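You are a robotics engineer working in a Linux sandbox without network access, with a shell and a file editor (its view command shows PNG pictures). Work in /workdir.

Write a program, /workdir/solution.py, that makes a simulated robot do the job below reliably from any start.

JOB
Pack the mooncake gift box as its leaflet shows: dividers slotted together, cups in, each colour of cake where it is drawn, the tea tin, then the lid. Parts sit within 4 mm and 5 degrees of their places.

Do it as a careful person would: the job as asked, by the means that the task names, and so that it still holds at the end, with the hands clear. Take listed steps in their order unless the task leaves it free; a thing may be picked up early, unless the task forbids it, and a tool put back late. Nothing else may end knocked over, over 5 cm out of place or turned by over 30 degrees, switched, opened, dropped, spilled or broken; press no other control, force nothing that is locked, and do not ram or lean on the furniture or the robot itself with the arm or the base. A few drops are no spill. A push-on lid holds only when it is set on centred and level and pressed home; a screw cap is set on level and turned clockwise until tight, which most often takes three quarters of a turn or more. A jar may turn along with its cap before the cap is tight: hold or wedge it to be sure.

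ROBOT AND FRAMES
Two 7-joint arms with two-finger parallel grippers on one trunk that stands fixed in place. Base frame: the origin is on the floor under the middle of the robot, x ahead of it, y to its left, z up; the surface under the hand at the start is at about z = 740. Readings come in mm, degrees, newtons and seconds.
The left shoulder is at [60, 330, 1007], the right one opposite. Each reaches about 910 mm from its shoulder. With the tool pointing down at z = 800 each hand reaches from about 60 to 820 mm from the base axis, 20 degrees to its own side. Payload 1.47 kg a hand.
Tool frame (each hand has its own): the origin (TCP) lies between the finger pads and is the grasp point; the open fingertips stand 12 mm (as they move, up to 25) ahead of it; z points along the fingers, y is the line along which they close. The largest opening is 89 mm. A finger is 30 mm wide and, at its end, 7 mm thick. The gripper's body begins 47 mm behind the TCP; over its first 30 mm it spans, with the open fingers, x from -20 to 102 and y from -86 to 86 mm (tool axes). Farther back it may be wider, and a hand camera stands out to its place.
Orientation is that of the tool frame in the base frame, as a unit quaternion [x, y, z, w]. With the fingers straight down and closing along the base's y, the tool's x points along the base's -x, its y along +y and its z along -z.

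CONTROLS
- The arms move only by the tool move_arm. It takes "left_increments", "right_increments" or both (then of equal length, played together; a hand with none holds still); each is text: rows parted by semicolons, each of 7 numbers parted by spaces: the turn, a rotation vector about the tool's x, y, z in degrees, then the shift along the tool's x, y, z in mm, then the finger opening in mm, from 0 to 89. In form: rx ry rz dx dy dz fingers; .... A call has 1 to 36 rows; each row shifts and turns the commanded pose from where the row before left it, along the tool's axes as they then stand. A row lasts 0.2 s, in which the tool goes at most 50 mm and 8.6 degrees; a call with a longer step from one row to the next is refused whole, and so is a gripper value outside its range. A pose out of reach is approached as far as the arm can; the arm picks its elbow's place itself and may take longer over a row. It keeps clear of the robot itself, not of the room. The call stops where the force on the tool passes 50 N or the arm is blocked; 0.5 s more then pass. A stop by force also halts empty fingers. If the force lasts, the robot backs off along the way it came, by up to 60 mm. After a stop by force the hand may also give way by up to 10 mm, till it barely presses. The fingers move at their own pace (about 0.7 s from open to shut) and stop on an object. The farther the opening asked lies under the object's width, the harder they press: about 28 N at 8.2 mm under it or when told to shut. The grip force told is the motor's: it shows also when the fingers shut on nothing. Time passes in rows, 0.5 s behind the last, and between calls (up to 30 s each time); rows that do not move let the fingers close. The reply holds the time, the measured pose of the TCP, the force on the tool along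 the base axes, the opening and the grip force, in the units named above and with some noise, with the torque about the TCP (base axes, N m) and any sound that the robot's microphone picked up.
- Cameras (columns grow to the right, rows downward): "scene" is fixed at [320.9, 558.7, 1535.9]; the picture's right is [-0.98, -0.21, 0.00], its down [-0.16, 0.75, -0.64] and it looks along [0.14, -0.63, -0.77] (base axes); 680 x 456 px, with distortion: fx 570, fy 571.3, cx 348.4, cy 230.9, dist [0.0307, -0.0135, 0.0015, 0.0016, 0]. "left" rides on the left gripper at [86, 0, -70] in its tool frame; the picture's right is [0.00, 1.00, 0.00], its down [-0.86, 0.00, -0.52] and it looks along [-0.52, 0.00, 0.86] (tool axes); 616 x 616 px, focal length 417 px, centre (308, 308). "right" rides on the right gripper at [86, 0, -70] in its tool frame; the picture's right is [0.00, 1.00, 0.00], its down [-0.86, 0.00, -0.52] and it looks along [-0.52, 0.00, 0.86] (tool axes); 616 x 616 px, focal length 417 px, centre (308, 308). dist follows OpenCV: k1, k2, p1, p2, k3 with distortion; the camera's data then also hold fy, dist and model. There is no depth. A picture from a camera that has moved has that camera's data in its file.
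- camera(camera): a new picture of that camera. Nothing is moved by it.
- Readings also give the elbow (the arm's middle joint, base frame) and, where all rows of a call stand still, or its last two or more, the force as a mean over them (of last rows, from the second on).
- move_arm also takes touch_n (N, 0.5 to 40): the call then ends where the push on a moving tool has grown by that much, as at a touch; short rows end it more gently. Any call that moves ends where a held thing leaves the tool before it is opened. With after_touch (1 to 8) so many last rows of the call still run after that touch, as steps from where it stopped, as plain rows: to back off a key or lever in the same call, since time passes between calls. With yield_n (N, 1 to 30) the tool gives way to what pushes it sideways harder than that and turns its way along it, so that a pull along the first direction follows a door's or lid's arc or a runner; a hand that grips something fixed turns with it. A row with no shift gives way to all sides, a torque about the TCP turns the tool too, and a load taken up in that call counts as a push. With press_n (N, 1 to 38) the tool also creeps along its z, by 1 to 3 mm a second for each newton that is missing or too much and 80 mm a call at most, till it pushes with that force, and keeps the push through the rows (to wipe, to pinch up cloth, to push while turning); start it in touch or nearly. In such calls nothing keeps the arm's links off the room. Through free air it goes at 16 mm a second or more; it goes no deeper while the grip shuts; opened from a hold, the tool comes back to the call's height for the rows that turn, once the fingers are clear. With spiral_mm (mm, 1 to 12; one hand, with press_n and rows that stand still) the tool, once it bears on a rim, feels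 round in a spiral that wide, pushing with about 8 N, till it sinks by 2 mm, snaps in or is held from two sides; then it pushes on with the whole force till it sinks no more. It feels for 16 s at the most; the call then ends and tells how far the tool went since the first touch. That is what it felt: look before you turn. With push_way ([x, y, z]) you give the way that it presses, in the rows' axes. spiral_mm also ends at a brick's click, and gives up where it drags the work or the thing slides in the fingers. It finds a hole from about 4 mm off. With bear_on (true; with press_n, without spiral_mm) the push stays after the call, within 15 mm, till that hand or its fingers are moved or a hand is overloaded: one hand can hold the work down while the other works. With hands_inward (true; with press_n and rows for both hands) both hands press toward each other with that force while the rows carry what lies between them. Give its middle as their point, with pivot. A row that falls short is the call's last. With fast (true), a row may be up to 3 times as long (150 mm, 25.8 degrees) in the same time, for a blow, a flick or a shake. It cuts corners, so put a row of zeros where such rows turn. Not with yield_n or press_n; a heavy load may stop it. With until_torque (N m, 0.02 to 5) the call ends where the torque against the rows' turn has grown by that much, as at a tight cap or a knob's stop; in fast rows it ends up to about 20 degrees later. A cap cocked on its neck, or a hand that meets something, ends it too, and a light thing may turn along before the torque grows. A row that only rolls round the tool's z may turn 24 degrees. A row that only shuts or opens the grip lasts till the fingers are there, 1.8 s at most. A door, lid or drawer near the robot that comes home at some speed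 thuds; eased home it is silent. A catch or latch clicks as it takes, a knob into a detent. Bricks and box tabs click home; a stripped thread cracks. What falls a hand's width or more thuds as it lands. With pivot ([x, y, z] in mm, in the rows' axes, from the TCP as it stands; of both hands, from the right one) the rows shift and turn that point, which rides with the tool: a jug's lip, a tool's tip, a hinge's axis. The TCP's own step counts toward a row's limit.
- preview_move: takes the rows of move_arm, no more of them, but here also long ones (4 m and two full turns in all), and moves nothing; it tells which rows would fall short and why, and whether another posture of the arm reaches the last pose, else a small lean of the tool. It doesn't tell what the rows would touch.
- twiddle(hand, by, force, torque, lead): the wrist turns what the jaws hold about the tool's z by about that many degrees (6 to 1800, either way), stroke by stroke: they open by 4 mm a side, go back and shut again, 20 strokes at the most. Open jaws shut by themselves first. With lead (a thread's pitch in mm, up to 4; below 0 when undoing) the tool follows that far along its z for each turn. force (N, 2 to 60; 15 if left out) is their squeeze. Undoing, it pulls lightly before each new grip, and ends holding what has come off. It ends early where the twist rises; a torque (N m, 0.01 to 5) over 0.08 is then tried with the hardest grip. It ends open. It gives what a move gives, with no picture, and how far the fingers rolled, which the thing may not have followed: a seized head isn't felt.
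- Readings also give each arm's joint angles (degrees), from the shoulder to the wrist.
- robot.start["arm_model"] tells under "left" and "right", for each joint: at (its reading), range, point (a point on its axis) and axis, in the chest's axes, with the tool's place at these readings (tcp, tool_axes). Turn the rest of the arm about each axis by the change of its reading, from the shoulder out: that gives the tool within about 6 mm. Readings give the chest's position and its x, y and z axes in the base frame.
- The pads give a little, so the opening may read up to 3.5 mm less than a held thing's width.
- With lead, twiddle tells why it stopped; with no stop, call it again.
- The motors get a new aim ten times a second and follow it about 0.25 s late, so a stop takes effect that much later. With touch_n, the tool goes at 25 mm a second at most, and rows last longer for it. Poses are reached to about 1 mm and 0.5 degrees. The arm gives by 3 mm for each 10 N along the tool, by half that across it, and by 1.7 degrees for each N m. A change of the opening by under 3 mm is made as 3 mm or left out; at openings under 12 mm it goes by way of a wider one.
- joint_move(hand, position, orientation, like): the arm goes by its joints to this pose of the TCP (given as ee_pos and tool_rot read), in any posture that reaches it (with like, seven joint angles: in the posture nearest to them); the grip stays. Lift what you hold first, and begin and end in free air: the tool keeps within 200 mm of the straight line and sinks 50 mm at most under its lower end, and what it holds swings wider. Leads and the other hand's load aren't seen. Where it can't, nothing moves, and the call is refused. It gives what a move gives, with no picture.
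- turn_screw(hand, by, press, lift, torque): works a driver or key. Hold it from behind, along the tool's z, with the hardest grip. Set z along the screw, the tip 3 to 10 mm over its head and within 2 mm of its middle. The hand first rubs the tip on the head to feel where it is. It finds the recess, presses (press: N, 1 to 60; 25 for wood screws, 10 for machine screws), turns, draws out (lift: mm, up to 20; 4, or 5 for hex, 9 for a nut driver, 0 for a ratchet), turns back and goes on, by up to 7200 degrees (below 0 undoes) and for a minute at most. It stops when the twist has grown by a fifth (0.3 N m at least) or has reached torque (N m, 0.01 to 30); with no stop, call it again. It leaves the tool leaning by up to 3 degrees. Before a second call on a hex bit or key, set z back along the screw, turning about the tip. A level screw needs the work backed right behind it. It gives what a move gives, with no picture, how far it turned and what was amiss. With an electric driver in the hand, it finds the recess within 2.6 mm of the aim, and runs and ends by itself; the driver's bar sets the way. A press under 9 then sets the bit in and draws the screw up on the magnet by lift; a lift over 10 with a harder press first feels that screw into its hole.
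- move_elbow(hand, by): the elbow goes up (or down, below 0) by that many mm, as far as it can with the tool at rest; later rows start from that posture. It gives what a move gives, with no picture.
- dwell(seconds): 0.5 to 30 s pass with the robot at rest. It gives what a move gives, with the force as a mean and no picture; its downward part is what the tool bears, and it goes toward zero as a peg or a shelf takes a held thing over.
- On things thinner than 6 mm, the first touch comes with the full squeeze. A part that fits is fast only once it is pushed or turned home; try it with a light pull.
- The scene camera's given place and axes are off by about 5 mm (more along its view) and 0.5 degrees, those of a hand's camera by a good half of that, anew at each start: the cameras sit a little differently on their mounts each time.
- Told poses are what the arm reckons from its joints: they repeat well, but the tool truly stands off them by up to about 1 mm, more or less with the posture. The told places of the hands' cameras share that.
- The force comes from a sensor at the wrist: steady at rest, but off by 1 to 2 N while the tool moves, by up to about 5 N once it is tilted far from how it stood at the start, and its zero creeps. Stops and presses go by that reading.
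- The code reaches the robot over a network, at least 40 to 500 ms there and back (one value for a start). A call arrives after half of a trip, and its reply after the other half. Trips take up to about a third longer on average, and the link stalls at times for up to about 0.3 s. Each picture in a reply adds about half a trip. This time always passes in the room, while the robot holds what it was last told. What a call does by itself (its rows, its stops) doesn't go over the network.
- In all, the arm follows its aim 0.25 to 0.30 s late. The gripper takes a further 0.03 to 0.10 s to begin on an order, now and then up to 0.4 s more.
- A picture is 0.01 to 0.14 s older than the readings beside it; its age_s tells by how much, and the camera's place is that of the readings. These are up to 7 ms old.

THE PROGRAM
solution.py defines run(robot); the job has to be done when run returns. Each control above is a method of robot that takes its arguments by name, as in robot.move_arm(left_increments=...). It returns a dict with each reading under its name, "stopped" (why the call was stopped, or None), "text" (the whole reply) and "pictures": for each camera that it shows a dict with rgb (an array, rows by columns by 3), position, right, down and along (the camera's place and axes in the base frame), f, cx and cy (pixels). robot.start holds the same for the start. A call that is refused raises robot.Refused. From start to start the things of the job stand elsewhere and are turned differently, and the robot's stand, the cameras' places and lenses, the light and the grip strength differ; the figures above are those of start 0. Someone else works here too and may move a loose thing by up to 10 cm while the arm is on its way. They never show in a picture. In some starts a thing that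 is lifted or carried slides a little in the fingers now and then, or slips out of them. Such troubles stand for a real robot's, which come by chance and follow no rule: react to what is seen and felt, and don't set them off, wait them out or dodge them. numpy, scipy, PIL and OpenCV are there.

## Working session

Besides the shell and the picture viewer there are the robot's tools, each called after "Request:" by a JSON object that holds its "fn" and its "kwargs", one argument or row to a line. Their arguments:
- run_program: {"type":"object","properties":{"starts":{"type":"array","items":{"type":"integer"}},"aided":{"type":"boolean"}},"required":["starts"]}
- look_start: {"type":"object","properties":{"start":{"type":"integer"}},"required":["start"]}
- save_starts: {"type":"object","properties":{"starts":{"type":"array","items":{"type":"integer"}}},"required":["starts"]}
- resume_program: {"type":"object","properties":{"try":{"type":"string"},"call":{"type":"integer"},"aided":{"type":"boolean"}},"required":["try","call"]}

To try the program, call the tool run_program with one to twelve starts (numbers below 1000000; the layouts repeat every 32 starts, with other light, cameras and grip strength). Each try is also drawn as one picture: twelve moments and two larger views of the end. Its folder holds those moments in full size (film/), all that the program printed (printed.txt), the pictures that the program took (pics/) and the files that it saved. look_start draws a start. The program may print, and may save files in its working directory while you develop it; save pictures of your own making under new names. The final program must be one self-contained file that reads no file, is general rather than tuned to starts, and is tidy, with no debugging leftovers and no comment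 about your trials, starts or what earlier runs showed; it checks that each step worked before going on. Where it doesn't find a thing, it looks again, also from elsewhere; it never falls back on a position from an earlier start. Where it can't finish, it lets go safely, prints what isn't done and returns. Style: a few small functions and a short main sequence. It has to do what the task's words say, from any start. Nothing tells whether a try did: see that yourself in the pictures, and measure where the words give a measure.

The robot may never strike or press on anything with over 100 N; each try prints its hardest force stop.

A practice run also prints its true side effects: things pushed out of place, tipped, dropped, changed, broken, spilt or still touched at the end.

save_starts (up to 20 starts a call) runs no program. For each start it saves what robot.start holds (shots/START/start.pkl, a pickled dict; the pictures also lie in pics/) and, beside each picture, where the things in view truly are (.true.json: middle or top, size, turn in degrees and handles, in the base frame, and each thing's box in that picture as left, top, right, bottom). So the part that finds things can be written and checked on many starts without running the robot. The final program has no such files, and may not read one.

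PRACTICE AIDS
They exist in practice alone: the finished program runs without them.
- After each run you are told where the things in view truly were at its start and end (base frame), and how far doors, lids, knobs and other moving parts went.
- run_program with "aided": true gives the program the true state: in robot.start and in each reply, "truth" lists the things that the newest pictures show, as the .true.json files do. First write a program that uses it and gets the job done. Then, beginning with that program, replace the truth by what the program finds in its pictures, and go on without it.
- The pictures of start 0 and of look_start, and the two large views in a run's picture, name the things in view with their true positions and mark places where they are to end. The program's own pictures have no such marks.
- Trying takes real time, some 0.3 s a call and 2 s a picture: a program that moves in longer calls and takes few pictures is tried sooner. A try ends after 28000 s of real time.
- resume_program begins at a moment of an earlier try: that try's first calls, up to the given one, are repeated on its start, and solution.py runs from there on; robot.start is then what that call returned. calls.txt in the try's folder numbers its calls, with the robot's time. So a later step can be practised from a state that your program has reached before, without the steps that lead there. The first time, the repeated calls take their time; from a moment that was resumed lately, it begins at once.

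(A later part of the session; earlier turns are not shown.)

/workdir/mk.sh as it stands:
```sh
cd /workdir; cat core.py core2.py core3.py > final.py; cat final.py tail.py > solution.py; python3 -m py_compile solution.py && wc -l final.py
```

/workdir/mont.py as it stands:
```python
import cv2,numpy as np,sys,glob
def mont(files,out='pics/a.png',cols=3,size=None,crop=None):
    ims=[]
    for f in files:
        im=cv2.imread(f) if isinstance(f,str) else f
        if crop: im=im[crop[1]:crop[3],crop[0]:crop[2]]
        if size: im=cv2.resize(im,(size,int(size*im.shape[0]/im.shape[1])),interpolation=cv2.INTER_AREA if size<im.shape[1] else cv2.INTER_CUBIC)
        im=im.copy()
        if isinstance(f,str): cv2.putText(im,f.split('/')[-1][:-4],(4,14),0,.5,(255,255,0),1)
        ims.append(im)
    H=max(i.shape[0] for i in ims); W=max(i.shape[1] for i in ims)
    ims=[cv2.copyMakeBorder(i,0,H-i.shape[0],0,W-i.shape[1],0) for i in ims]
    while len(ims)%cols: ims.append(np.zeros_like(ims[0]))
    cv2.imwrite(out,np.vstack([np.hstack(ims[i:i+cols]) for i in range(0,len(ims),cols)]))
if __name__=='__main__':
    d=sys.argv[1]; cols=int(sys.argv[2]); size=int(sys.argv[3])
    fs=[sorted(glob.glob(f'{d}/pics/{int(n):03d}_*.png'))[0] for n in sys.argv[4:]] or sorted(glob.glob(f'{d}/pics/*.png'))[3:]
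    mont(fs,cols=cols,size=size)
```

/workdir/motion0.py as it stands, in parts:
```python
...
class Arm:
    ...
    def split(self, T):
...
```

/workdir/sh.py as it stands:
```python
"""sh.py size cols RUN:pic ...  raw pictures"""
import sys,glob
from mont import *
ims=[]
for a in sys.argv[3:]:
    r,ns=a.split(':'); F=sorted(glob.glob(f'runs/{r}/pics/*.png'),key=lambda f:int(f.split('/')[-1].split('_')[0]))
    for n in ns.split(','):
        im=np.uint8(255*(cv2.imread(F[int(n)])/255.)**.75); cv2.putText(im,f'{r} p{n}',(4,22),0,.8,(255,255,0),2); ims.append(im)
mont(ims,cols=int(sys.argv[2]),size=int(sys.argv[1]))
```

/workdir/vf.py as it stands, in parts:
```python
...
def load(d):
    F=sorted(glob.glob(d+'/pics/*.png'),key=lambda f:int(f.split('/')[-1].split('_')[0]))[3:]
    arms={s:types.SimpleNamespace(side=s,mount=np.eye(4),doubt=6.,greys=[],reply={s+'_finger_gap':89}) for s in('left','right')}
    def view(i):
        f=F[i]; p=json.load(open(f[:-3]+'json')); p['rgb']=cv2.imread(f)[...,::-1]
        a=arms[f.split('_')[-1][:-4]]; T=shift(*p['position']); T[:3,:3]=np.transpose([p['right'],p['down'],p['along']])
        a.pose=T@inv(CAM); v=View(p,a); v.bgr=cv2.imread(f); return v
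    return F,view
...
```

View /workdir/pics/a.png

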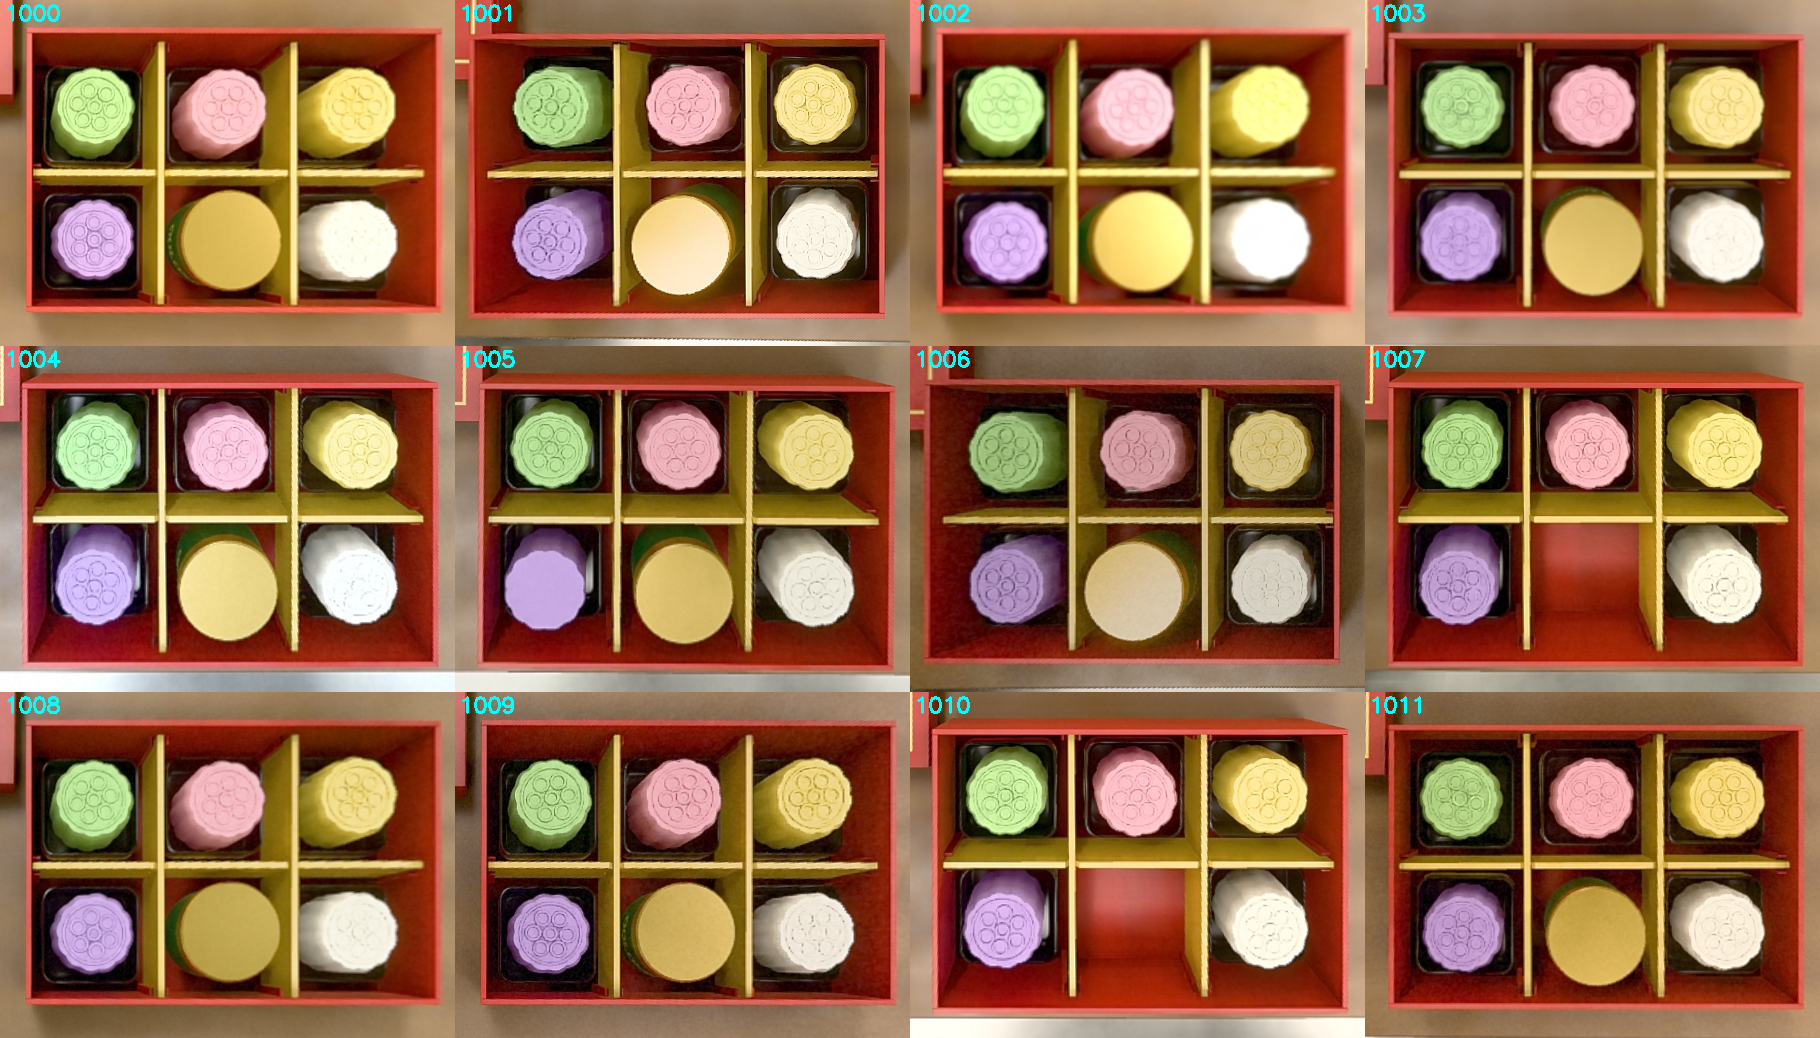

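```bash
cd /workdir && for s in 1002 1007 1010 1005; do ls runs/031_start$s/pics/*.png | wc -l; done; python3 sh.py 300 6 031_start1007:-11,-10,-9,-8,-7,-6 031_start1010:-11,-10,-9,-8,-7,-6 && cp pics/a.png pics/b.png; python3 sh.py 260 7 031_start1005:$(python3 -c "print(','.join(map(str,range(-62,-13))))")
```

```text
144
148
142
194
```

View /workdir/pics/b.png

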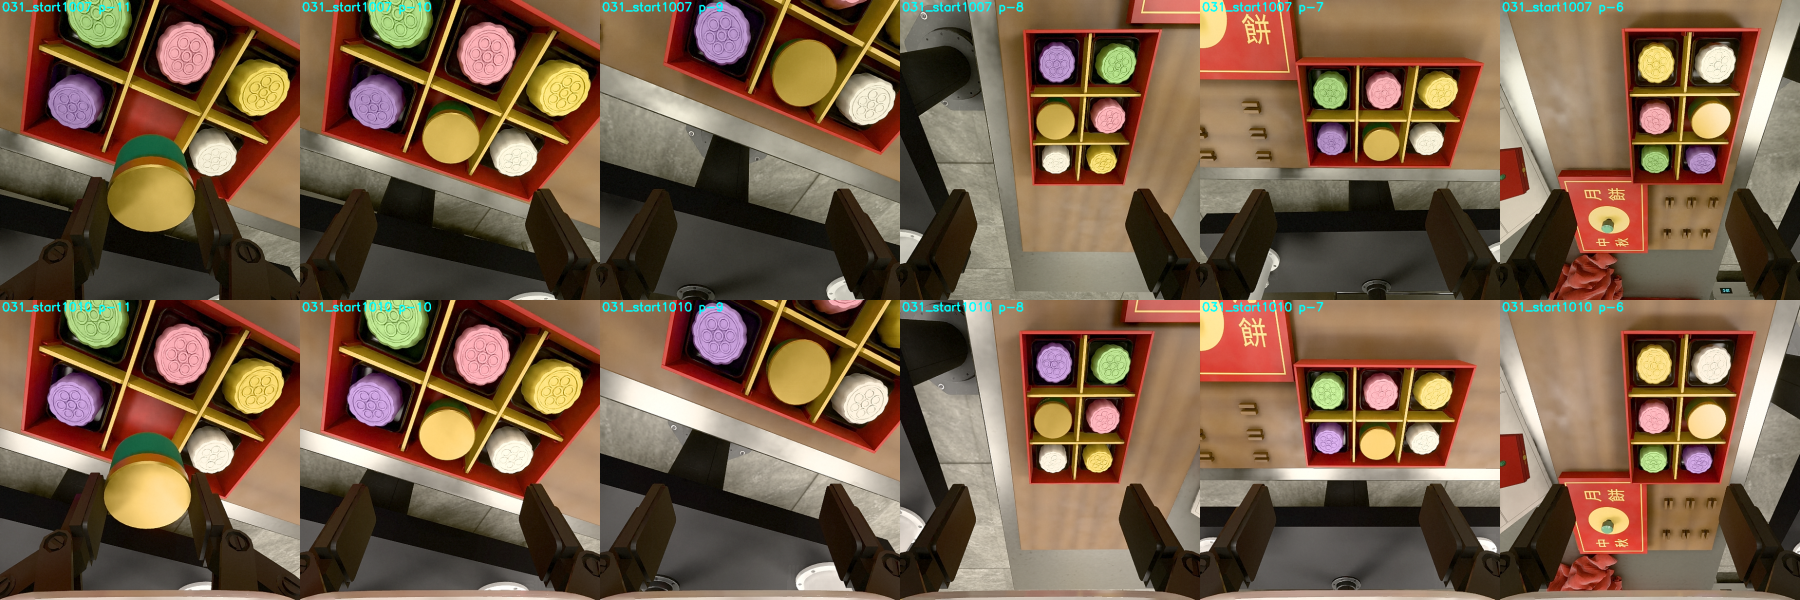

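View /workdir/pics/a.png

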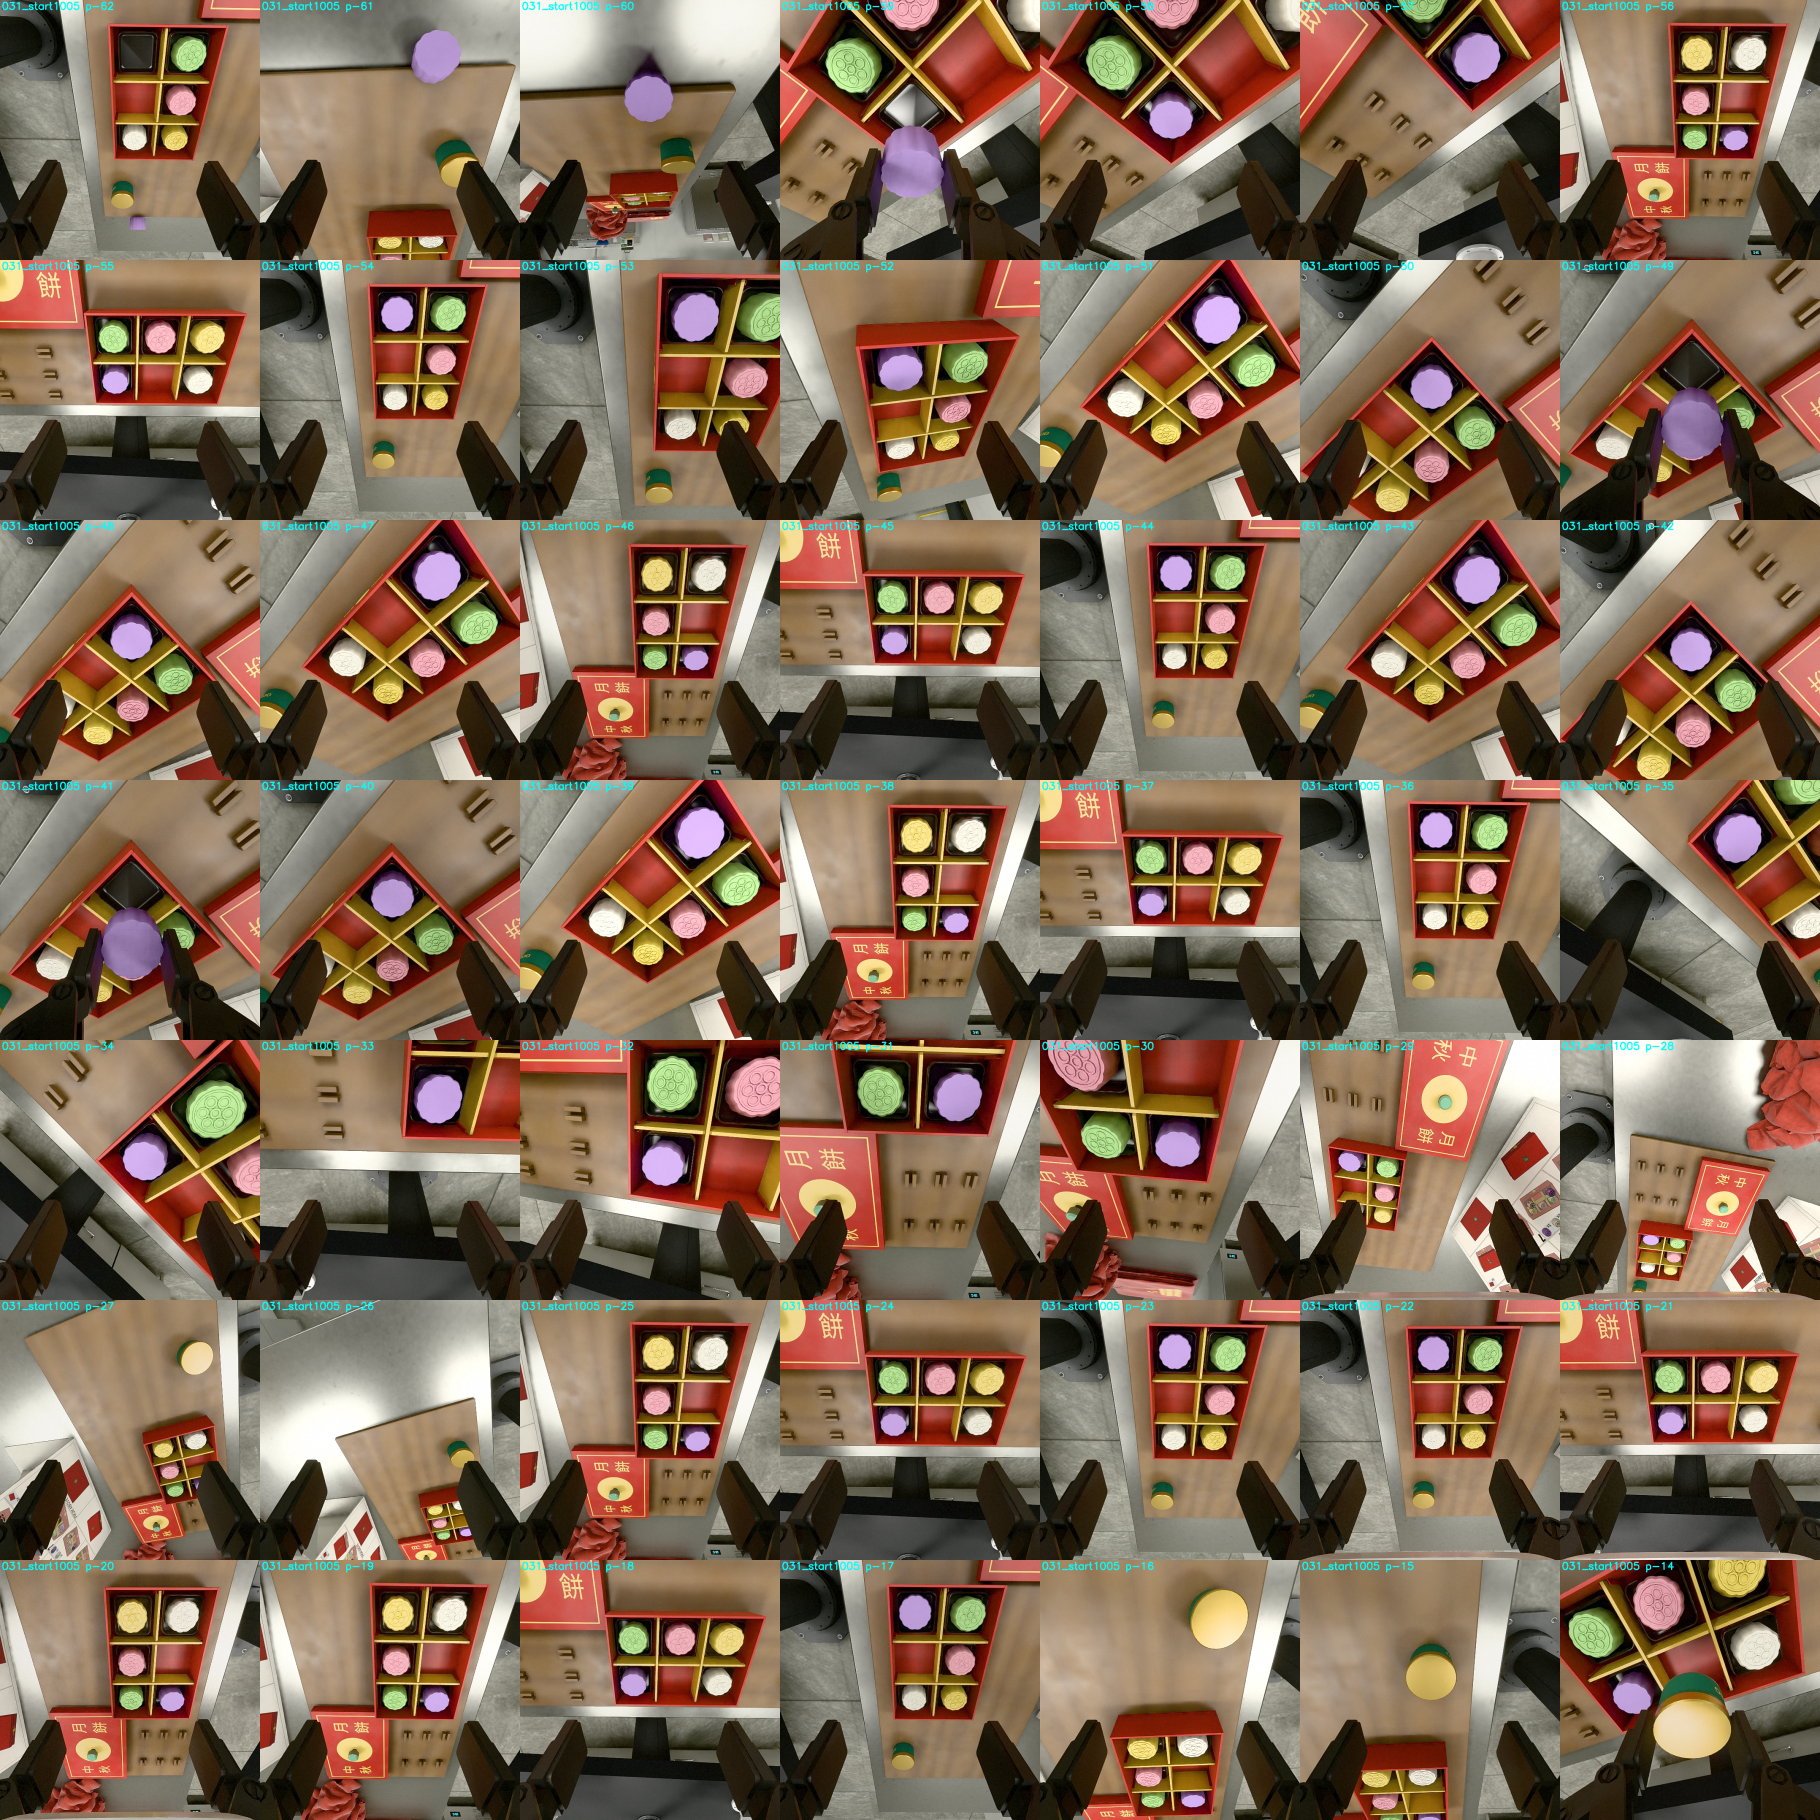

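```bash
cd /workdir && ls shots | sort -n | tr '\n' ' '; python3 - <<'E'
import glob,json,collections
for s in sorted(int(d.split('/')[1]) for d in glob.glob('shots/*')):
    T={}
    for f in glob.glob(f'shots/{s}/pics/*.true.json'):
        j=json.load(open(f)); j=j if isinstance(j,list) else j.get('things',j)
        for t in j: T[t['name'],tuple(t.get('centre',t.get('top',[])))]=t
    odd=[(k[0],k[1],t.get('tilt')) for k,t in T.items() if k[0] in('mooncake','cake cup','tea tin') and t.get('tilt',0)>24]
    if odd: print(s,s%32,odd)
E
python3 ev.py 024_start77 v | grep -i "moon\|worst"; python3 sh.py 450 4 031_start1005:0,5,6,-61
```

```text
0 1 2 3 4 5 6 7 8 9 10 11 12 13 14 15 16 17 18 19 20 21 22 23 24 25 26 27 28 29 30 31 0 0 [('mooncake', (365.0, -252.0, 765.0), 34)]
3 3 [('mooncake', (524.0, -498.0, 765.0), 33), ('mooncake', (362.0, -400.0, 764.0), 26), ('mooncake', (444.0, -497.0, 764.0), 26)]
5 5 [('mooncake', (519.0, -364.0, 764.0), 28)]
6 6 [('mooncake', (373.0, -26.0, 764.0), 31)]
7 7 [('mooncake', (411.0, -178.0, 764.0), 30), ('mooncake', (777.0, -242.0, 764.0), 30)]
10 10 [('mooncake', (389.0, -73.0, 764.0), 27)]
11 11 [('mooncake', (446.0, -314.0, 763.0), 26)]
14 14 [('mooncake', (485.0, -377.0, 763.0), 25)]
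15 15 [('tea tin', (336.0, -246.0, 769.0), 25)]
16 16 [('mooncake', (351.0, 75.0, 765.0), 32)]
18 18 [('mooncake', (384.0, -430.0, 764.0), 29)]
21 21 [('mooncake', (316.0, -142.0, 763.0), 27)]
23 23 [('mooncake', (619.0, -476.0, 764.0), 29), ('mooncake', (441.0, -166.0, 764.0), 29), ('mooncake', (434.0, -263.0, 764.0), 26)]
28 28 [('tea tin', (428.0, -316.0, 770.0), 29)]
31 31 [('mooncake', (754.0, -260.0, 764.0), 32)]
runs/024_start77 15 worst ('mooncake', 2) 1.9 dz 0.0 tilt 0 yaw 1.0 all [1.9 1.8 1.4 1.4 0.8 0.8]
   ('mooncake', 0) 996 [0.8 0.2] 0.0 0 -22.0 [46.0, 46.0, 31.0]
   ('mooncake', 1) 996 [-0.1  0.4] 0.0 0 -23.0 [46.0, 46.0, 31.0]
   ('mooncake', 2) 996 [-1.   1.6] 0.0 0 -42.0 [46.0, 46.0, 31.0]
   ('mooncake', 3) 996 [0.2 1.4] 0.0 0 31.0 [46.0, 46.0, 31.0]
   ('mooncake', 4) 996 [ 0.2 -0.2] 0.0 0 2.0 [46.0, 46.0, 31.0]
```

View /workdir/pics/a.png

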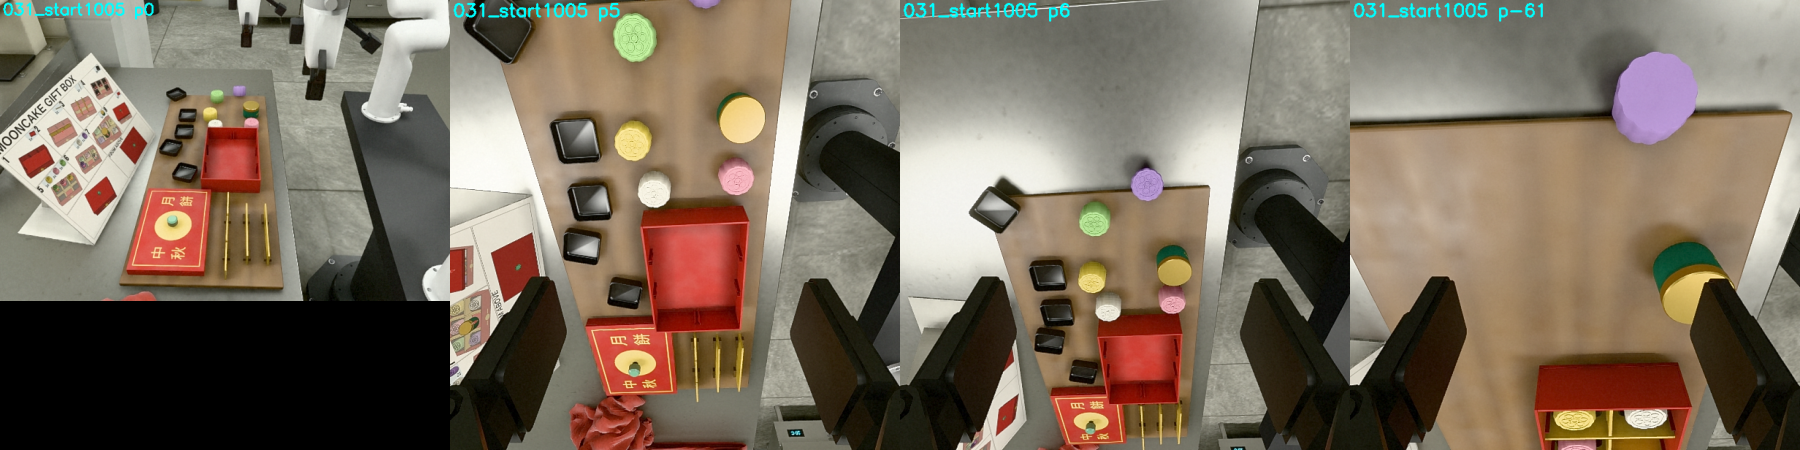

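```bash
cd /workdir && for d in runs/01[0-3]_* runs/019_* runs/02[1-4]_*; do awk -v d=$(basename $d) '/PLAN/{p=$0} /left the tool/&&/stop:/{sub(/.*PLAN /,"",p); sub(/\[.*/,"",p); s=$0; sub(/.*stopped in /,"",s); sub(/\(.*one /,"",s); print d, p, s}' $d/log.txt 2>/dev/null; done | cut -c1-140; python3 sh.py 300 6 031_start1004:$(python3 -c "print(','.join(map(str,range(52,58))))") 031_start1004:59,60,67,68,69,70; sed -n '165,200p' runs/031_start1004/calls.txt | tr '\n' ';'
```

```text
012_start1 pink cake right lean 0  row 3 [569.6, -192.0, 792.8] [0.9, 0.5, -0.3]
012_start1 pink cake right lean 0  row 3 [571.6, -192.0, 791.9] [1.0, 0.8, -0.4]
012_start7 tea tin right lean 0  row 6 [481.6, -244.7, 855.1] [-0.1, -0.4, -0.1]
013_start1 yellow cake right lean 0  row 6 [706.2, -79.6, 792.1] [0.7, 0.6, -0.3]
013_start1 yellow cake right lean 0  row 6 [706.4, -79.7, 791.4] [0.8, 0.5, -0.6]
013_start1 pink cake right lean 0  row 6 [572.2, -194.7, 791.6] [0.5, 0.8, -0.5]
013_start1 pink cake right lean 0  row 6 [572.2, -194.8, 791.9] [0.5, 0.8, -0.4]
013_start1 pink cake right lean 0  row 6 [572.2, -194.7, 792.0] [0.5, 0.8, -0.6]
013_start1 pink cake right lean 0  row 6 [572.3, -194.7, 792.3] [0.6, 0.8, -0.6]
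013_start13 yellow cake right lean 0  row 6 [636.5, -222.1, 792.6] [0.1, -0.2, 0.1]
013_start13 yellow cake right lean 0  row 6 [636.5, -222.2, 792.9] [0.3, -0.2, 0.0]
013_start13 yellow cake right lean 0  row 6 [636.4, -222.2, 793.3] [0.1, -0.2, 0.2]
013_start13 pink cake right lean 0  row 6 [497.7, -176.4, 792.2] [0.0, 0.0, 0.1]
013_start13 green cake right lean 0  row 6 [626.8, -336.6, 792.6] [-0.2, -0.1, -0.2]
013_start13 green cake right lean 0  row 6 [626.8, -336.5, 792.8] [-0.2, -0.2, -0.1]
013_start13 green cake right lean 0  row 6 [627.0, -336.7, 793.1] [0.0, -0.1, -0.4]
013_start13 white cake right lean 0  row 6 [611.7, -155.6, 792.4] [0.0, -0.3, 0.1]
013_start13 purple cake right lean 0  row 6 [552.8, -402.7, 785.0] [0.1, -0.9, 0.3]
013_start13 purple cake right lean 0  row 6 [552.8, -402.8, 785.2] [-0.1, -0.8, 0.2]
013_start4 yellow cake right lean 0  row 6 [555.9, -185.6, 792.1] [0.1, 0.1, 0.3]
013_start5 yellow cake right lean 0  row 6 [626.3, -215.1, 792.1] [-0.3, 0.0, 0.3]
013_start5 yellow cake right lean 0  row 6 [626.2, -215.0, 792.5] [-0.2, -0.1, 0.3]
013_start5 pink cake right lean 0  row 6 [487.2, -153.4, 792.2] [0.0, 0.3, 0.4]
013_start5 pink cake right lean 0  row 6 [487.0, -153.3, 792.6] [0.1, 0.4, 0.2]
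013_start5 pink cake right lean 0  row 6 [487.1, -153.3, 793.0] [0.1, 0.3, 0.2]
013_start5 pink cake right lean 0  row 6 [487.4, -153.4, 793.1] [0.1, 0.4, 0.1]
013_start5 green cake right lean 0  row 6 [645.1, -342.0, 792.9] [-0.1, 0.1, 0.3]
013_start5 white cake right lean 0  row 6 [618.1, -135.2, 792.7] [0.0, 0.3, 0.4]
013_start5 white cake right lean 0  row 6 [618.0, -135.3, 792.9] [-0.2, 0.4, 0.4]
013_start5 white cake right lean 0  row 6 [618.0, -135.4, 793.2] [-0.1, 0.4, 0.4]
013_start5 white cake right lean 0  row 6 [617.7, -135.6, 793.1] [-0.2, 0.4, 0.6]
013_start8 yellow cake right lean 0  row 6 [600.4, -288.1, 792.5] [0.2, 0.3, 0.1]
013_start8 yellow cake right lean 0  row 6 [600.4, -288.1, 792.7] [0.1, 0.2, 0.4]
013_start8 pink cake right lean 0  row 6 [420.5, -149.2, 785.6] [-0.4, 0.1, 2.7]
013_start8 green cake right lean 0  row 6 [594.4, -354.4, 792.9] [0.4, 0.4, 0.7]
013_start8 green cake right lean 0  row 6 [594.4, -354.6, 793.1] [0.1, 0.3, 0.6]
013_start8 white cake right lean 7  row 6 [758.2, -311.6, 787.6] [0.5, 0.3, 0.8]
013_start8 white cake right lean 7  row 6 [758.1, -311.6, 787.9] [0.4, 0.1, 0.8]
013_start8 white cake right lean 7  row 6 [757.9, -311.5, 788.2] [0.3, 0.2, 1.0]
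013_start8 white cake right lean 0  row 6 [732.8, -326.7, 793.3] [0.2, 0.5, 0.6]
013_start8 purple cake right lean 0  row 6 [489.8, -385.3, 791.8] [0.4, 0.2, 0.7]
013_start8 purple cake right lean 0  row 6 [490.0, -385.4, 792.3] [0.3, -0.1, 1.7]
013_start8 purple cake right lean 0  row 6 [489.5, -385.0, 792.7] [0.5, 0.3, 0.6]
013_start8 purple cake right lean 0  row 6 [489.7, -384.8, 792.4] [0.4, 0.1, 1.0]
019_start4 short divider left lean 0  row 6 [494.2, 227.7, 836.7] [-0.2, 0.1, -0.2]
021_start44 short divider left lean 0  row 5 [447.1, 166.0, 835.1] [-0.3, 0.4, 0.4]
021_start44 tea tin right lean 0  row 9 [494.8, -301.9, 884.7] [-0.5, -0.5, -0.1]
021_start51 yellow cake left lean 0  row 3 [539.1, -113.8, 829.6] [-0.2, -0.8, 0.0]
022_start51 yellow cake right lean 0  row 9 [609.6, -128.1, 870.5] [-0.1, 0.3, 0.5]
022_start59 short divider left lean 0  row 6 [599.3, 244.4, 845.4] [-0.3, 0.0, 0.2]
023_start63 green cake right lean 0  row 5 [619.8, 81.7, 830.5] [0.4, -0.1, 0.1]
023_start66 short divider left lean 0  row 9 [497.3, 125.9, 864.5] [-0.2, 0.0, -0.1]
023_start71 short divider left lean 0  row 6 [463.9, 225.7, 843.8] [-0.4, 0.5, 0.3]
165 344.5 s camera;166 348.4 s move_arm;167 348.9 s camera;168 352.8 s joint_move;169 356.4 s move_arm;170 356.9 s camera;171 360.8 s move_arm;172 361.3 s camera;173 364.8 s move_arm;174 365.3 s camera;175 367.6 s move_arm;176 368.1 s camera;177 370.0 s move_arm;178 370.4 s camera;179 372.2 s move_arm;180 376.3 s move_arm;181 377.3 s move_arm;182 379.9 s move_arm;183 382.3 s move_arm;184 382.8 s camera;185 385.4 s move_arm;186 392.0 s move_arm;187 393.6 s move_arm;188 395.6 s move_arm;189 397.0 s move_arm;190 399.8 s joint_move;191 403.0 s move_arm;192 403.5 s camera;193 406.4 s move_arm;194 406.9 s camera;195 408.3 s joint_move;196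 410.7 s move_arm;197 411.1 s camera;198 413.7 s move_arm;199 414.1 s camera;200 417.9 s move_arm;
```

View /workdir/pics/a.png

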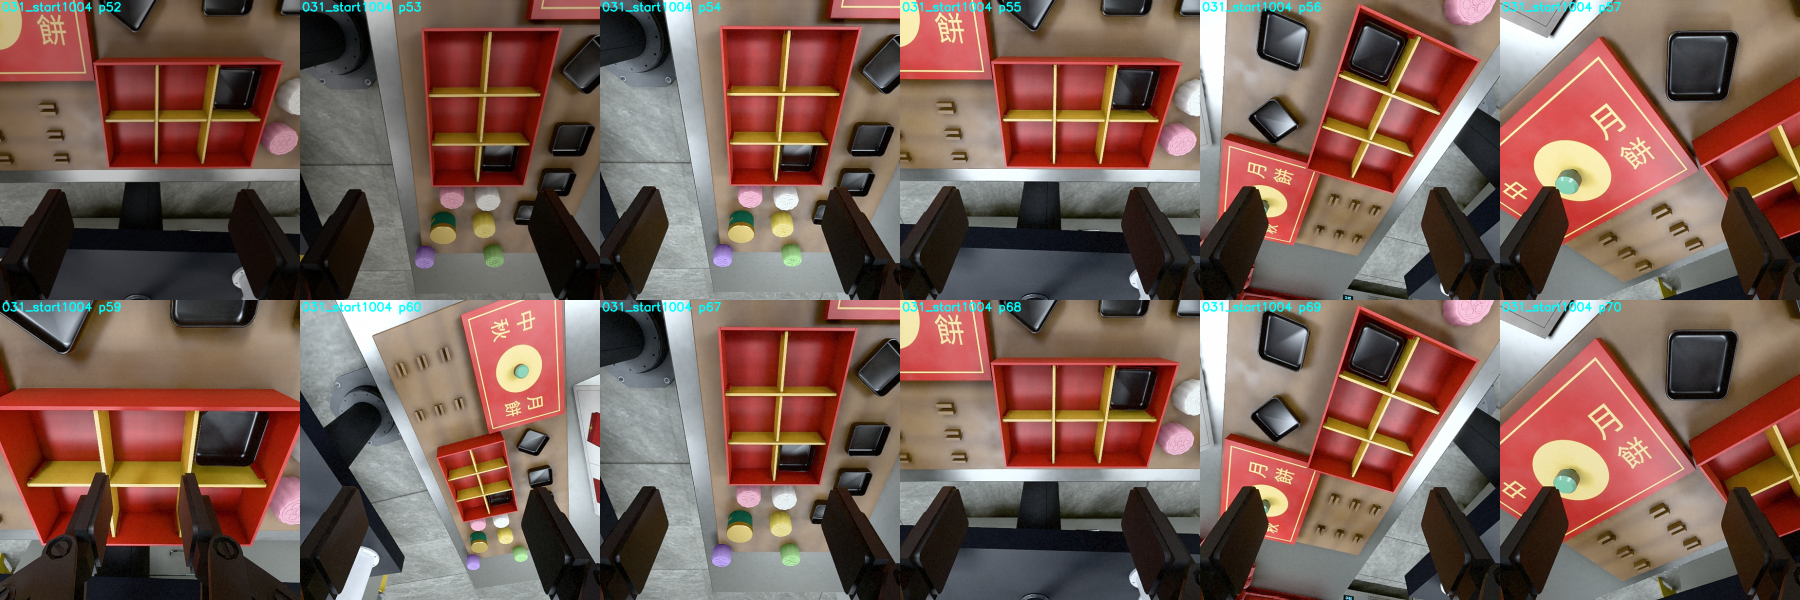

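```bash
cd /workdir && cp final.py final_v1.py && sh mk.sh
```

```text
826 final.py
```

Request:
{"fn": "run_program", "kwargs": {
  "starts": [1004,1005,1006],
  "aided": true
}}

```text
start 1004: the program ran to its end; ended at 1144 s after 588 calls; force stops 0; side effects: none; picture: runs/032_start1004/film.png
truly, at the start (base frame, mm): long divider middle [535.0, 194.0, 770.0], turned -87.0 degrees; short divider middle [445.0, 190.0, 770.0], turned -87.0 degrees; short divider middle [490.0, 192.0, 770.0], turned -87.0 degrees; cake cup middle [681.0, 18.0, 761.0], turned 57.0 degrees; mooncake middle [616.0, -407.0, 767.0], turned 129.0 degrees; cake cup middle [694.0, -93.0, 761.0], turned -87.0 degrees; mooncake middle [508.0, -217.0, 767.0], turned 11.0 degrees; cake cup middle [699.0, -183.0, 761.0], turned -87.0 degrees; mooncake middle [579.0, -299.0, 767.0], turned -47.0 degrees; cake cup middle [671.0, -266.0, 761.0], turned -2.0 degrees; mooncake middle [454.0, -418.0, 767.0], turned 65.0 degrees; cake cup middle [778.0, -361.0, 761.0], turned 55.0 degrees; mooncake middle [575.0, -219.0, 767.0], turned -7.0 degrees; tea tin middle [494.0, -303.0, 772.0], turned -87.0 degrees; mooncake box lid middle [661.0, 185.0, 774.0], turned -87.0 degrees; mooncake box middle [542.0, -56.0, 776.0], turned -87.0 degrees
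truly, at the end (base frame, mm): mooncake box lid middle [542.0, -54.0, 806.0], turned -87.0 degrees
short divider: the short divider does not go down

start 1005: the program ran to its end; ended at 1078 s after 566 calls; force stops 0; side effects: none; picture: runs/032_start1005/film.png
truly, at the start (base frame, mm): long divider middle [536.0, 243.0, 770.0], turned -86.0 degrees; short divider middle [446.0, 237.0, 770.0], turned -86.0 degrees; short divider middle [491.0, 240.0, 770.0], turned -86.0 degrees; cake cup middle [670.0, 50.0, 761.0], turned 77.0 degrees; mooncake middle [627.0, -337.0, 767.0], turned 93.0 degrees; cake cup middle [731.0, -51.0, 761.0], turned 79.0 degrees; mooncake middle [498.0, -175.0, 767.0], turned -66.0 degrees; cake cup middle [706.0, -132.0, 761.0], turned -86.0 degrees; mooncake middle [637.0, -224.0, 767.0], turned -157.0 degrees; cake cup middle [712.0, -222.0, 761.0], turned -86.0 degrees; mooncake middle [551.0, -392.0, 763.0], turned 48.0 degrees; cake cup middle [776.0, -348.0, 761.0], turned 48.0 degrees; mooncake middle [611.0, -155.0, 767.0], turned 174.0 degrees; tea tin middle [503.0, -255.0, 772.0], turned -86.0 degrees; mooncake box lid middle [662.0, 236.0, 774.0], turned -86.0 degrees; mooncake box middle [547.0, -7.0, 776.0], turned -86.0 degrees
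truly, at the end (base frame, mm): mooncake box lid middle [547.0, -5.0, 806.0], turned -86.0 degrees
short divider: stopped in row 9 (left hand): the held thing left the tool; the commanded pose is now the measured one
purple cake: stopped in row 9 (right hand): the held thing left the tool; the commanded pose is now the measured one

start 1006: the program ran to its end; ended at 1069 s after 586 calls; force stops 0; side effects: none; picture: runs/032_start1006/film.png
truly, at the start (base frame, mm): long divider middle [570.0, 250.0, 770.0], turned -96.0 degrees; short divider middle [480.0, 260.0, 770.0], turned -96.0 degrees; short divider middle [525.0, 255.0, 770.0], turned -96.0 degrees; cake cup middle [691.0, 30.0, 761.0], turned -96.0 degrees; mooncake middle [569.0, -359.0, 767.0], turned 109.0 degrees; cake cup middle [707.0, -61.0, 761.0], turned -154.0 degrees; mooncake middle [485.0, -377.0, 763.0], turned 5.0 degrees; cake cup middle [670.0, -149.0, 761.0], turned -96.0 degrees; mooncake middle [582.0, -278.0, 767.0], turned 148.0 degrees; cake cup middle [729.0, -347.0, 760.0], turned 70.0 degrees; mooncake middle [419.0, -355.0, 767.0], turned -15.0 degrees; cake cup middle [686.0, -245.0, 761.0], turned -158.0 degrees; mooncake middle [543.0, -164.0, 767.0], turned -16.0 degrees; tea tin middle [449.0, -234.0, 772.0], turned -96.0 degrees; mooncake box lid middle [692.0, 221.0, 774.0], turned -96.0 degrees; mooncake box middle [536.0, 2.0, 776.0], turned -96.0 degrees
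truly, at the end (base frame, mm): mooncake box lid middle [540.0, 1.0, 806.0], turned -95.0 degrees
short divider: the short divider does not go down
```

```bash
cd /workdir && for s in 1004 1005 1006; do echo == $s; grep -n "TROUBLE\|stop:\|said" runs/032_start$s/log.txt | cut -c1-230; done; python3 ev.py '032_*'
```

```text
== 1004
46:[110 p37 239s]    stop: stopped in row 7 (left hand): the force on the tool changed by as much as was asked; the commanded pose now lies on the row's line, as far along as the tool got [514.3, -21.1, 843.7] [-0.4, -0.4, 0.2]
47:[113 p37 243s]    stop: stopped in row 8 (left hand): the force on the tool changed by as much as was asked; the commanded pose now lies on the row's line, as far along as the tool got [516.9, -20.9, 843.0] [-0.1, -0.4, -0.1]
48:[119 p37 251s]    stop: stopped in row 7 (left hand): the force on the tool changed by as much as was asked; the commanded pose now lies on the row's line, as far along as the tool got [513.7, -21.0, 843.7] [-0.1, -0.4, -0.1]
49:[123 p37 256s]    stop: stopped in row 8 (left hand): the force on the tool changed by as much as was asked; the commanded pose now lies on the row's line, as far along as the tool got [514.2, -19.0, 843.6] [-0.2, -0.1, 1.0]
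50:[126 p37 262s]    stop: stopped in row 13 (left hand): the force on the tool changed by as much as was asked; the commanded pose now lies on the row's line, as far along as the tool got [515.1, -22.5, 830.1] [-0.3, 0.1, -0.4]
51:[132 p37 270s]    stop: stopped in row 8 (left hand): the force on the tool changed by as much as was asked; the commanded pose now lies on the row's line, as far along as the tool got [517.5, -21.6, 843.5] [-0.2, -0.6, 0.9]
52:[138 p37 278s]    stop: stopped in row 8 (left hand): the force on the tool changed by as much as was asked; the commanded pose now lies on the row's line, as far along as the tool got [512.7, -21.5, 843.6] [-0.7, -0.2, 1.4]
53:[144 p37 287s]    stop: stopped in row 14 (left hand): the force on the tool changed by as much as was asked; the commanded pose now lies on the row's line, as far along as the tool got [516.2, -19.6, 828.3] [-0.1, -0.3, -0.3]
54:[150 p37 294s]    stop: stopped in row 8 (left hand): the force on the tool changed by as much as was asked; the commanded pose now lies on the row's line, as far along as the tool got [513.3, -23.3, 843.1] [-0.4, -0.7, 0.3]
55:[156 p37 303s]    stop: stopped in row 12 (left hand): the force on the tool changed by as much as was asked; the commanded pose now lies on the row's line, as far along as the tool got [517.0, -23.2, 832.0] [0.1, -0.6, 0.2]
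56:[162 p37 311s]    stop: stopped in row 8 (left hand): the force on the tool changed by as much as was asked; the commanded pose now lies on the row's line, as far along as the tool got [513.3, -19.7, 843.2] [-0.7, -0.6, 0.4]
57:[163 p37 312s] TROUBLE the short divider does not go down
157:[455 p123 893s]    stop: stopped in row 21 (right hand): the force on the tool changed by as much as was asked; the commanded pose now lies on the row's line, as far along as the tool got [575.2, 19.1, 800.8] [0.0, -0.3, 1.1]
167:[486 p131 949s]    stop: stopped in row 21 (right hand): the force on the tool changed by as much as was asked; the commanded pose now lies on the row's line, as far along as the tool got [508.9, -129.6, 801.3] [0.2, -0.1, 1.3
== 1005
35:[73 p28 162s]    stop: stopped in row 9 (left hand): the held thing left the tool; the commanded pose is now the measured one [492.7, 217.0, 874.6] [0.2, -0.1, -0.8]
36:[73 p28 162s] TROUBLE stopped in row 9 (left hand): the held thing left the tool; the commanded pose is now the measured one
127:[331 p106 653s]    stop: stopped in row 21 (right hand): the force on the tool changed by as much as was asked; the commanded pose now lies on the row's line, as far along as the tool got [589.3, -76.0, 801.2] [-0.5, -0.1, 0.5
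162:[445 p137 851s]    stop: stopped in row 9 (right hand): the held thing left the tool; the commanded pose is now the measured one [554.0, -410.2, 852.4] [0.1, 0.2, -0.1]
163:[445 p137 851s] TROUBLE stopped in row 9 (right hand): the held thing left the tool; the commanded pose is now the measured one
== 1006
28:[52 p21 118s]    stop: stopped in row 14 (left hand): the force on the tool changed by as much as was asked; the commanded pose now lies on the row's line, as far along as the tool got [534.5, -17.8, 827.6] [0.1, -0.1, -0.3]
29:[58 p21 127s]    stop: stopped in row 21 (left hand): the force on the tool changed by as much as was asked; the commanded pose now lies on the row's line, as far along as the tool got [534.8, -17.6, 811.8] [0.1, -0.3, 0.9]
39:[87 p29 176s]    stop: stopped in row 18 (left hand): the force on the tool changed by as much as was asked; the commanded pose now lies on the row's line, as far along as the tool got [509.7, -32.0, 817.2] [0.2, -0.1, -2.0]
40:[93 p29 185s]    stop: stopped in row 18 (left hand): the force on the tool changed by as much as was asked; the commanded pose now lies on the row's line, as far along as the tool got [510.8, -31.1, 817.9] [0.2, 0.0, -2.1]
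41:[99 p29 192s]    stop: stopped in row 8 (left hand): the force on the tool changed by as much as was asked; the commanded pose now lies on the row's line, as far along as the tool got [508.7, -31.8, 843.7] [0.1, -0.2, -0.2]
42:[102 p29 196s]    stop: stopped in row 8 (left hand): the force on the tool changed by as much as was asked; the commanded pose now lies on the row's line, as far along as the tool got [510.6, -30.3, 843.1] [0.2, -0.7, -0.3]
43:[108 p29 202s]    stop: stopped in row 8 (left hand): the force on the tool changed by as much as was asked; the commanded pose now lies on the row's line, as far along as the tool got [509.6, -33.2, 843.5] [0.3, 0.0, 0.5]
44:[111 p29 208s]    stop: stopped in row 14 (left hand): the force on the tool changed by as much as was asked; the commanded pose now lies on the row's line, as far along as the tool got [512.7, -32.3, 827.8] [-0.2, -0.2, -0.4]
45:[117 p29 214s]    stop: stopped in row 8 (left hand): the force on the tool changed by as much as was asked; the commanded pose now lies on the row's line, as far along as the tool got [507.4, -31.6, 843.4] [0.3, -0.3, 0.1]
46:[122 p29 220s]    stop: stopped in row 8 (left hand): the force on the tool changed by as much as was asked; the commanded pose now lies on the row's line, as far along as the tool got [511.0, -30.4, 842.6] [0.0, 0.0, 0.7]
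47:[125 p29 224s]    stop: stopped in row 8 (left hand): the force on the tool changed by as much as was asked; the commanded pose now lies on the row's line, as far along as the tool got [508.5, -33.4, 842.9] [0.3, -0.1, 0.6]
48:[128 p29 228s]    stop: stopped in row 8 (left hand): the force on the tool changed by as much as was asked; the commanded pose now lies on the row's line, as far along as the tool got [511.1, -33.6, 842.5] [-0.2, 0.0, 0.3]
49:[131 p29 232s]    stop: stopped in row 8 (left hand): the force on the tool changed by as much as was asked; the commanded pose now lies on the row's line, as far along as the tool got [508.5, -30.2, 842.9] [0.4, -0.3, 0.4]
50:[132 p29 233s] TROUBLE the short divider does not go down
51:[134 p29 243s]    stop: stopped in row 29 (left hand): the force on the tool changed by as much as was asked; the commanded pose now lies on the row's line, as far along as the tool got [522.3, 230.0, 807.8] [0.1, 0.0, 0.0]
124:[335 p89 610s]    stop: stopped in row 23 (right hand): the force on the tool changed by as much as was asked; the commanded pose now lies on the row's line, as far along as the tool got [485.4, -67.5, 792.1] [0.1, 0.1, -0.1]
143:[393 p105 715s]    stop: stopped in row 21 (right hand): the force on the tool changed by as much as was asked; the commanded pose now lies on the row's line, as far along as the tool got [570.6, -74.9, 801.6] [0.1, -0.1, 0.8]
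153:[422 p113 770s]    stop: stopped in row 21 (right hand): the force on the tool changed by as much as was asked; the commanded pose now lies on the row's line, as far along as the tool got [577.0, -2.1, 802.6] [0.1, 0.0, 0.8]
172:[478 p129 874s]    stop: stopped in row 21 (right hand): the force on the tool changed by as much as was asked; the commanded pose now lies on the row's line, as far along as the tool got [495.5, -68.6, 801.3] [0.4, -0.3, 0.6]
runs/032_start1004 15 worst ('mooncake', 4) 1.4 dz 0.0 tilt 0 yaw 0.0 all [1.4 1.4 1.1 1.  1.  1. ]
runs/032_start1005 15 worst ('mooncake', 4) 1.8 dz 0.0 tilt 0 yaw 1.0 all [1.8 1.6 1.4 1.4 1.4 1.2]
runs/032_start1006 15 worst ('tea tin', 0) 2.2 dz 0.0 tilt 0 yaw 1.0 all [2.2 1.7 1.7 1.5 1.4 1.3]
```

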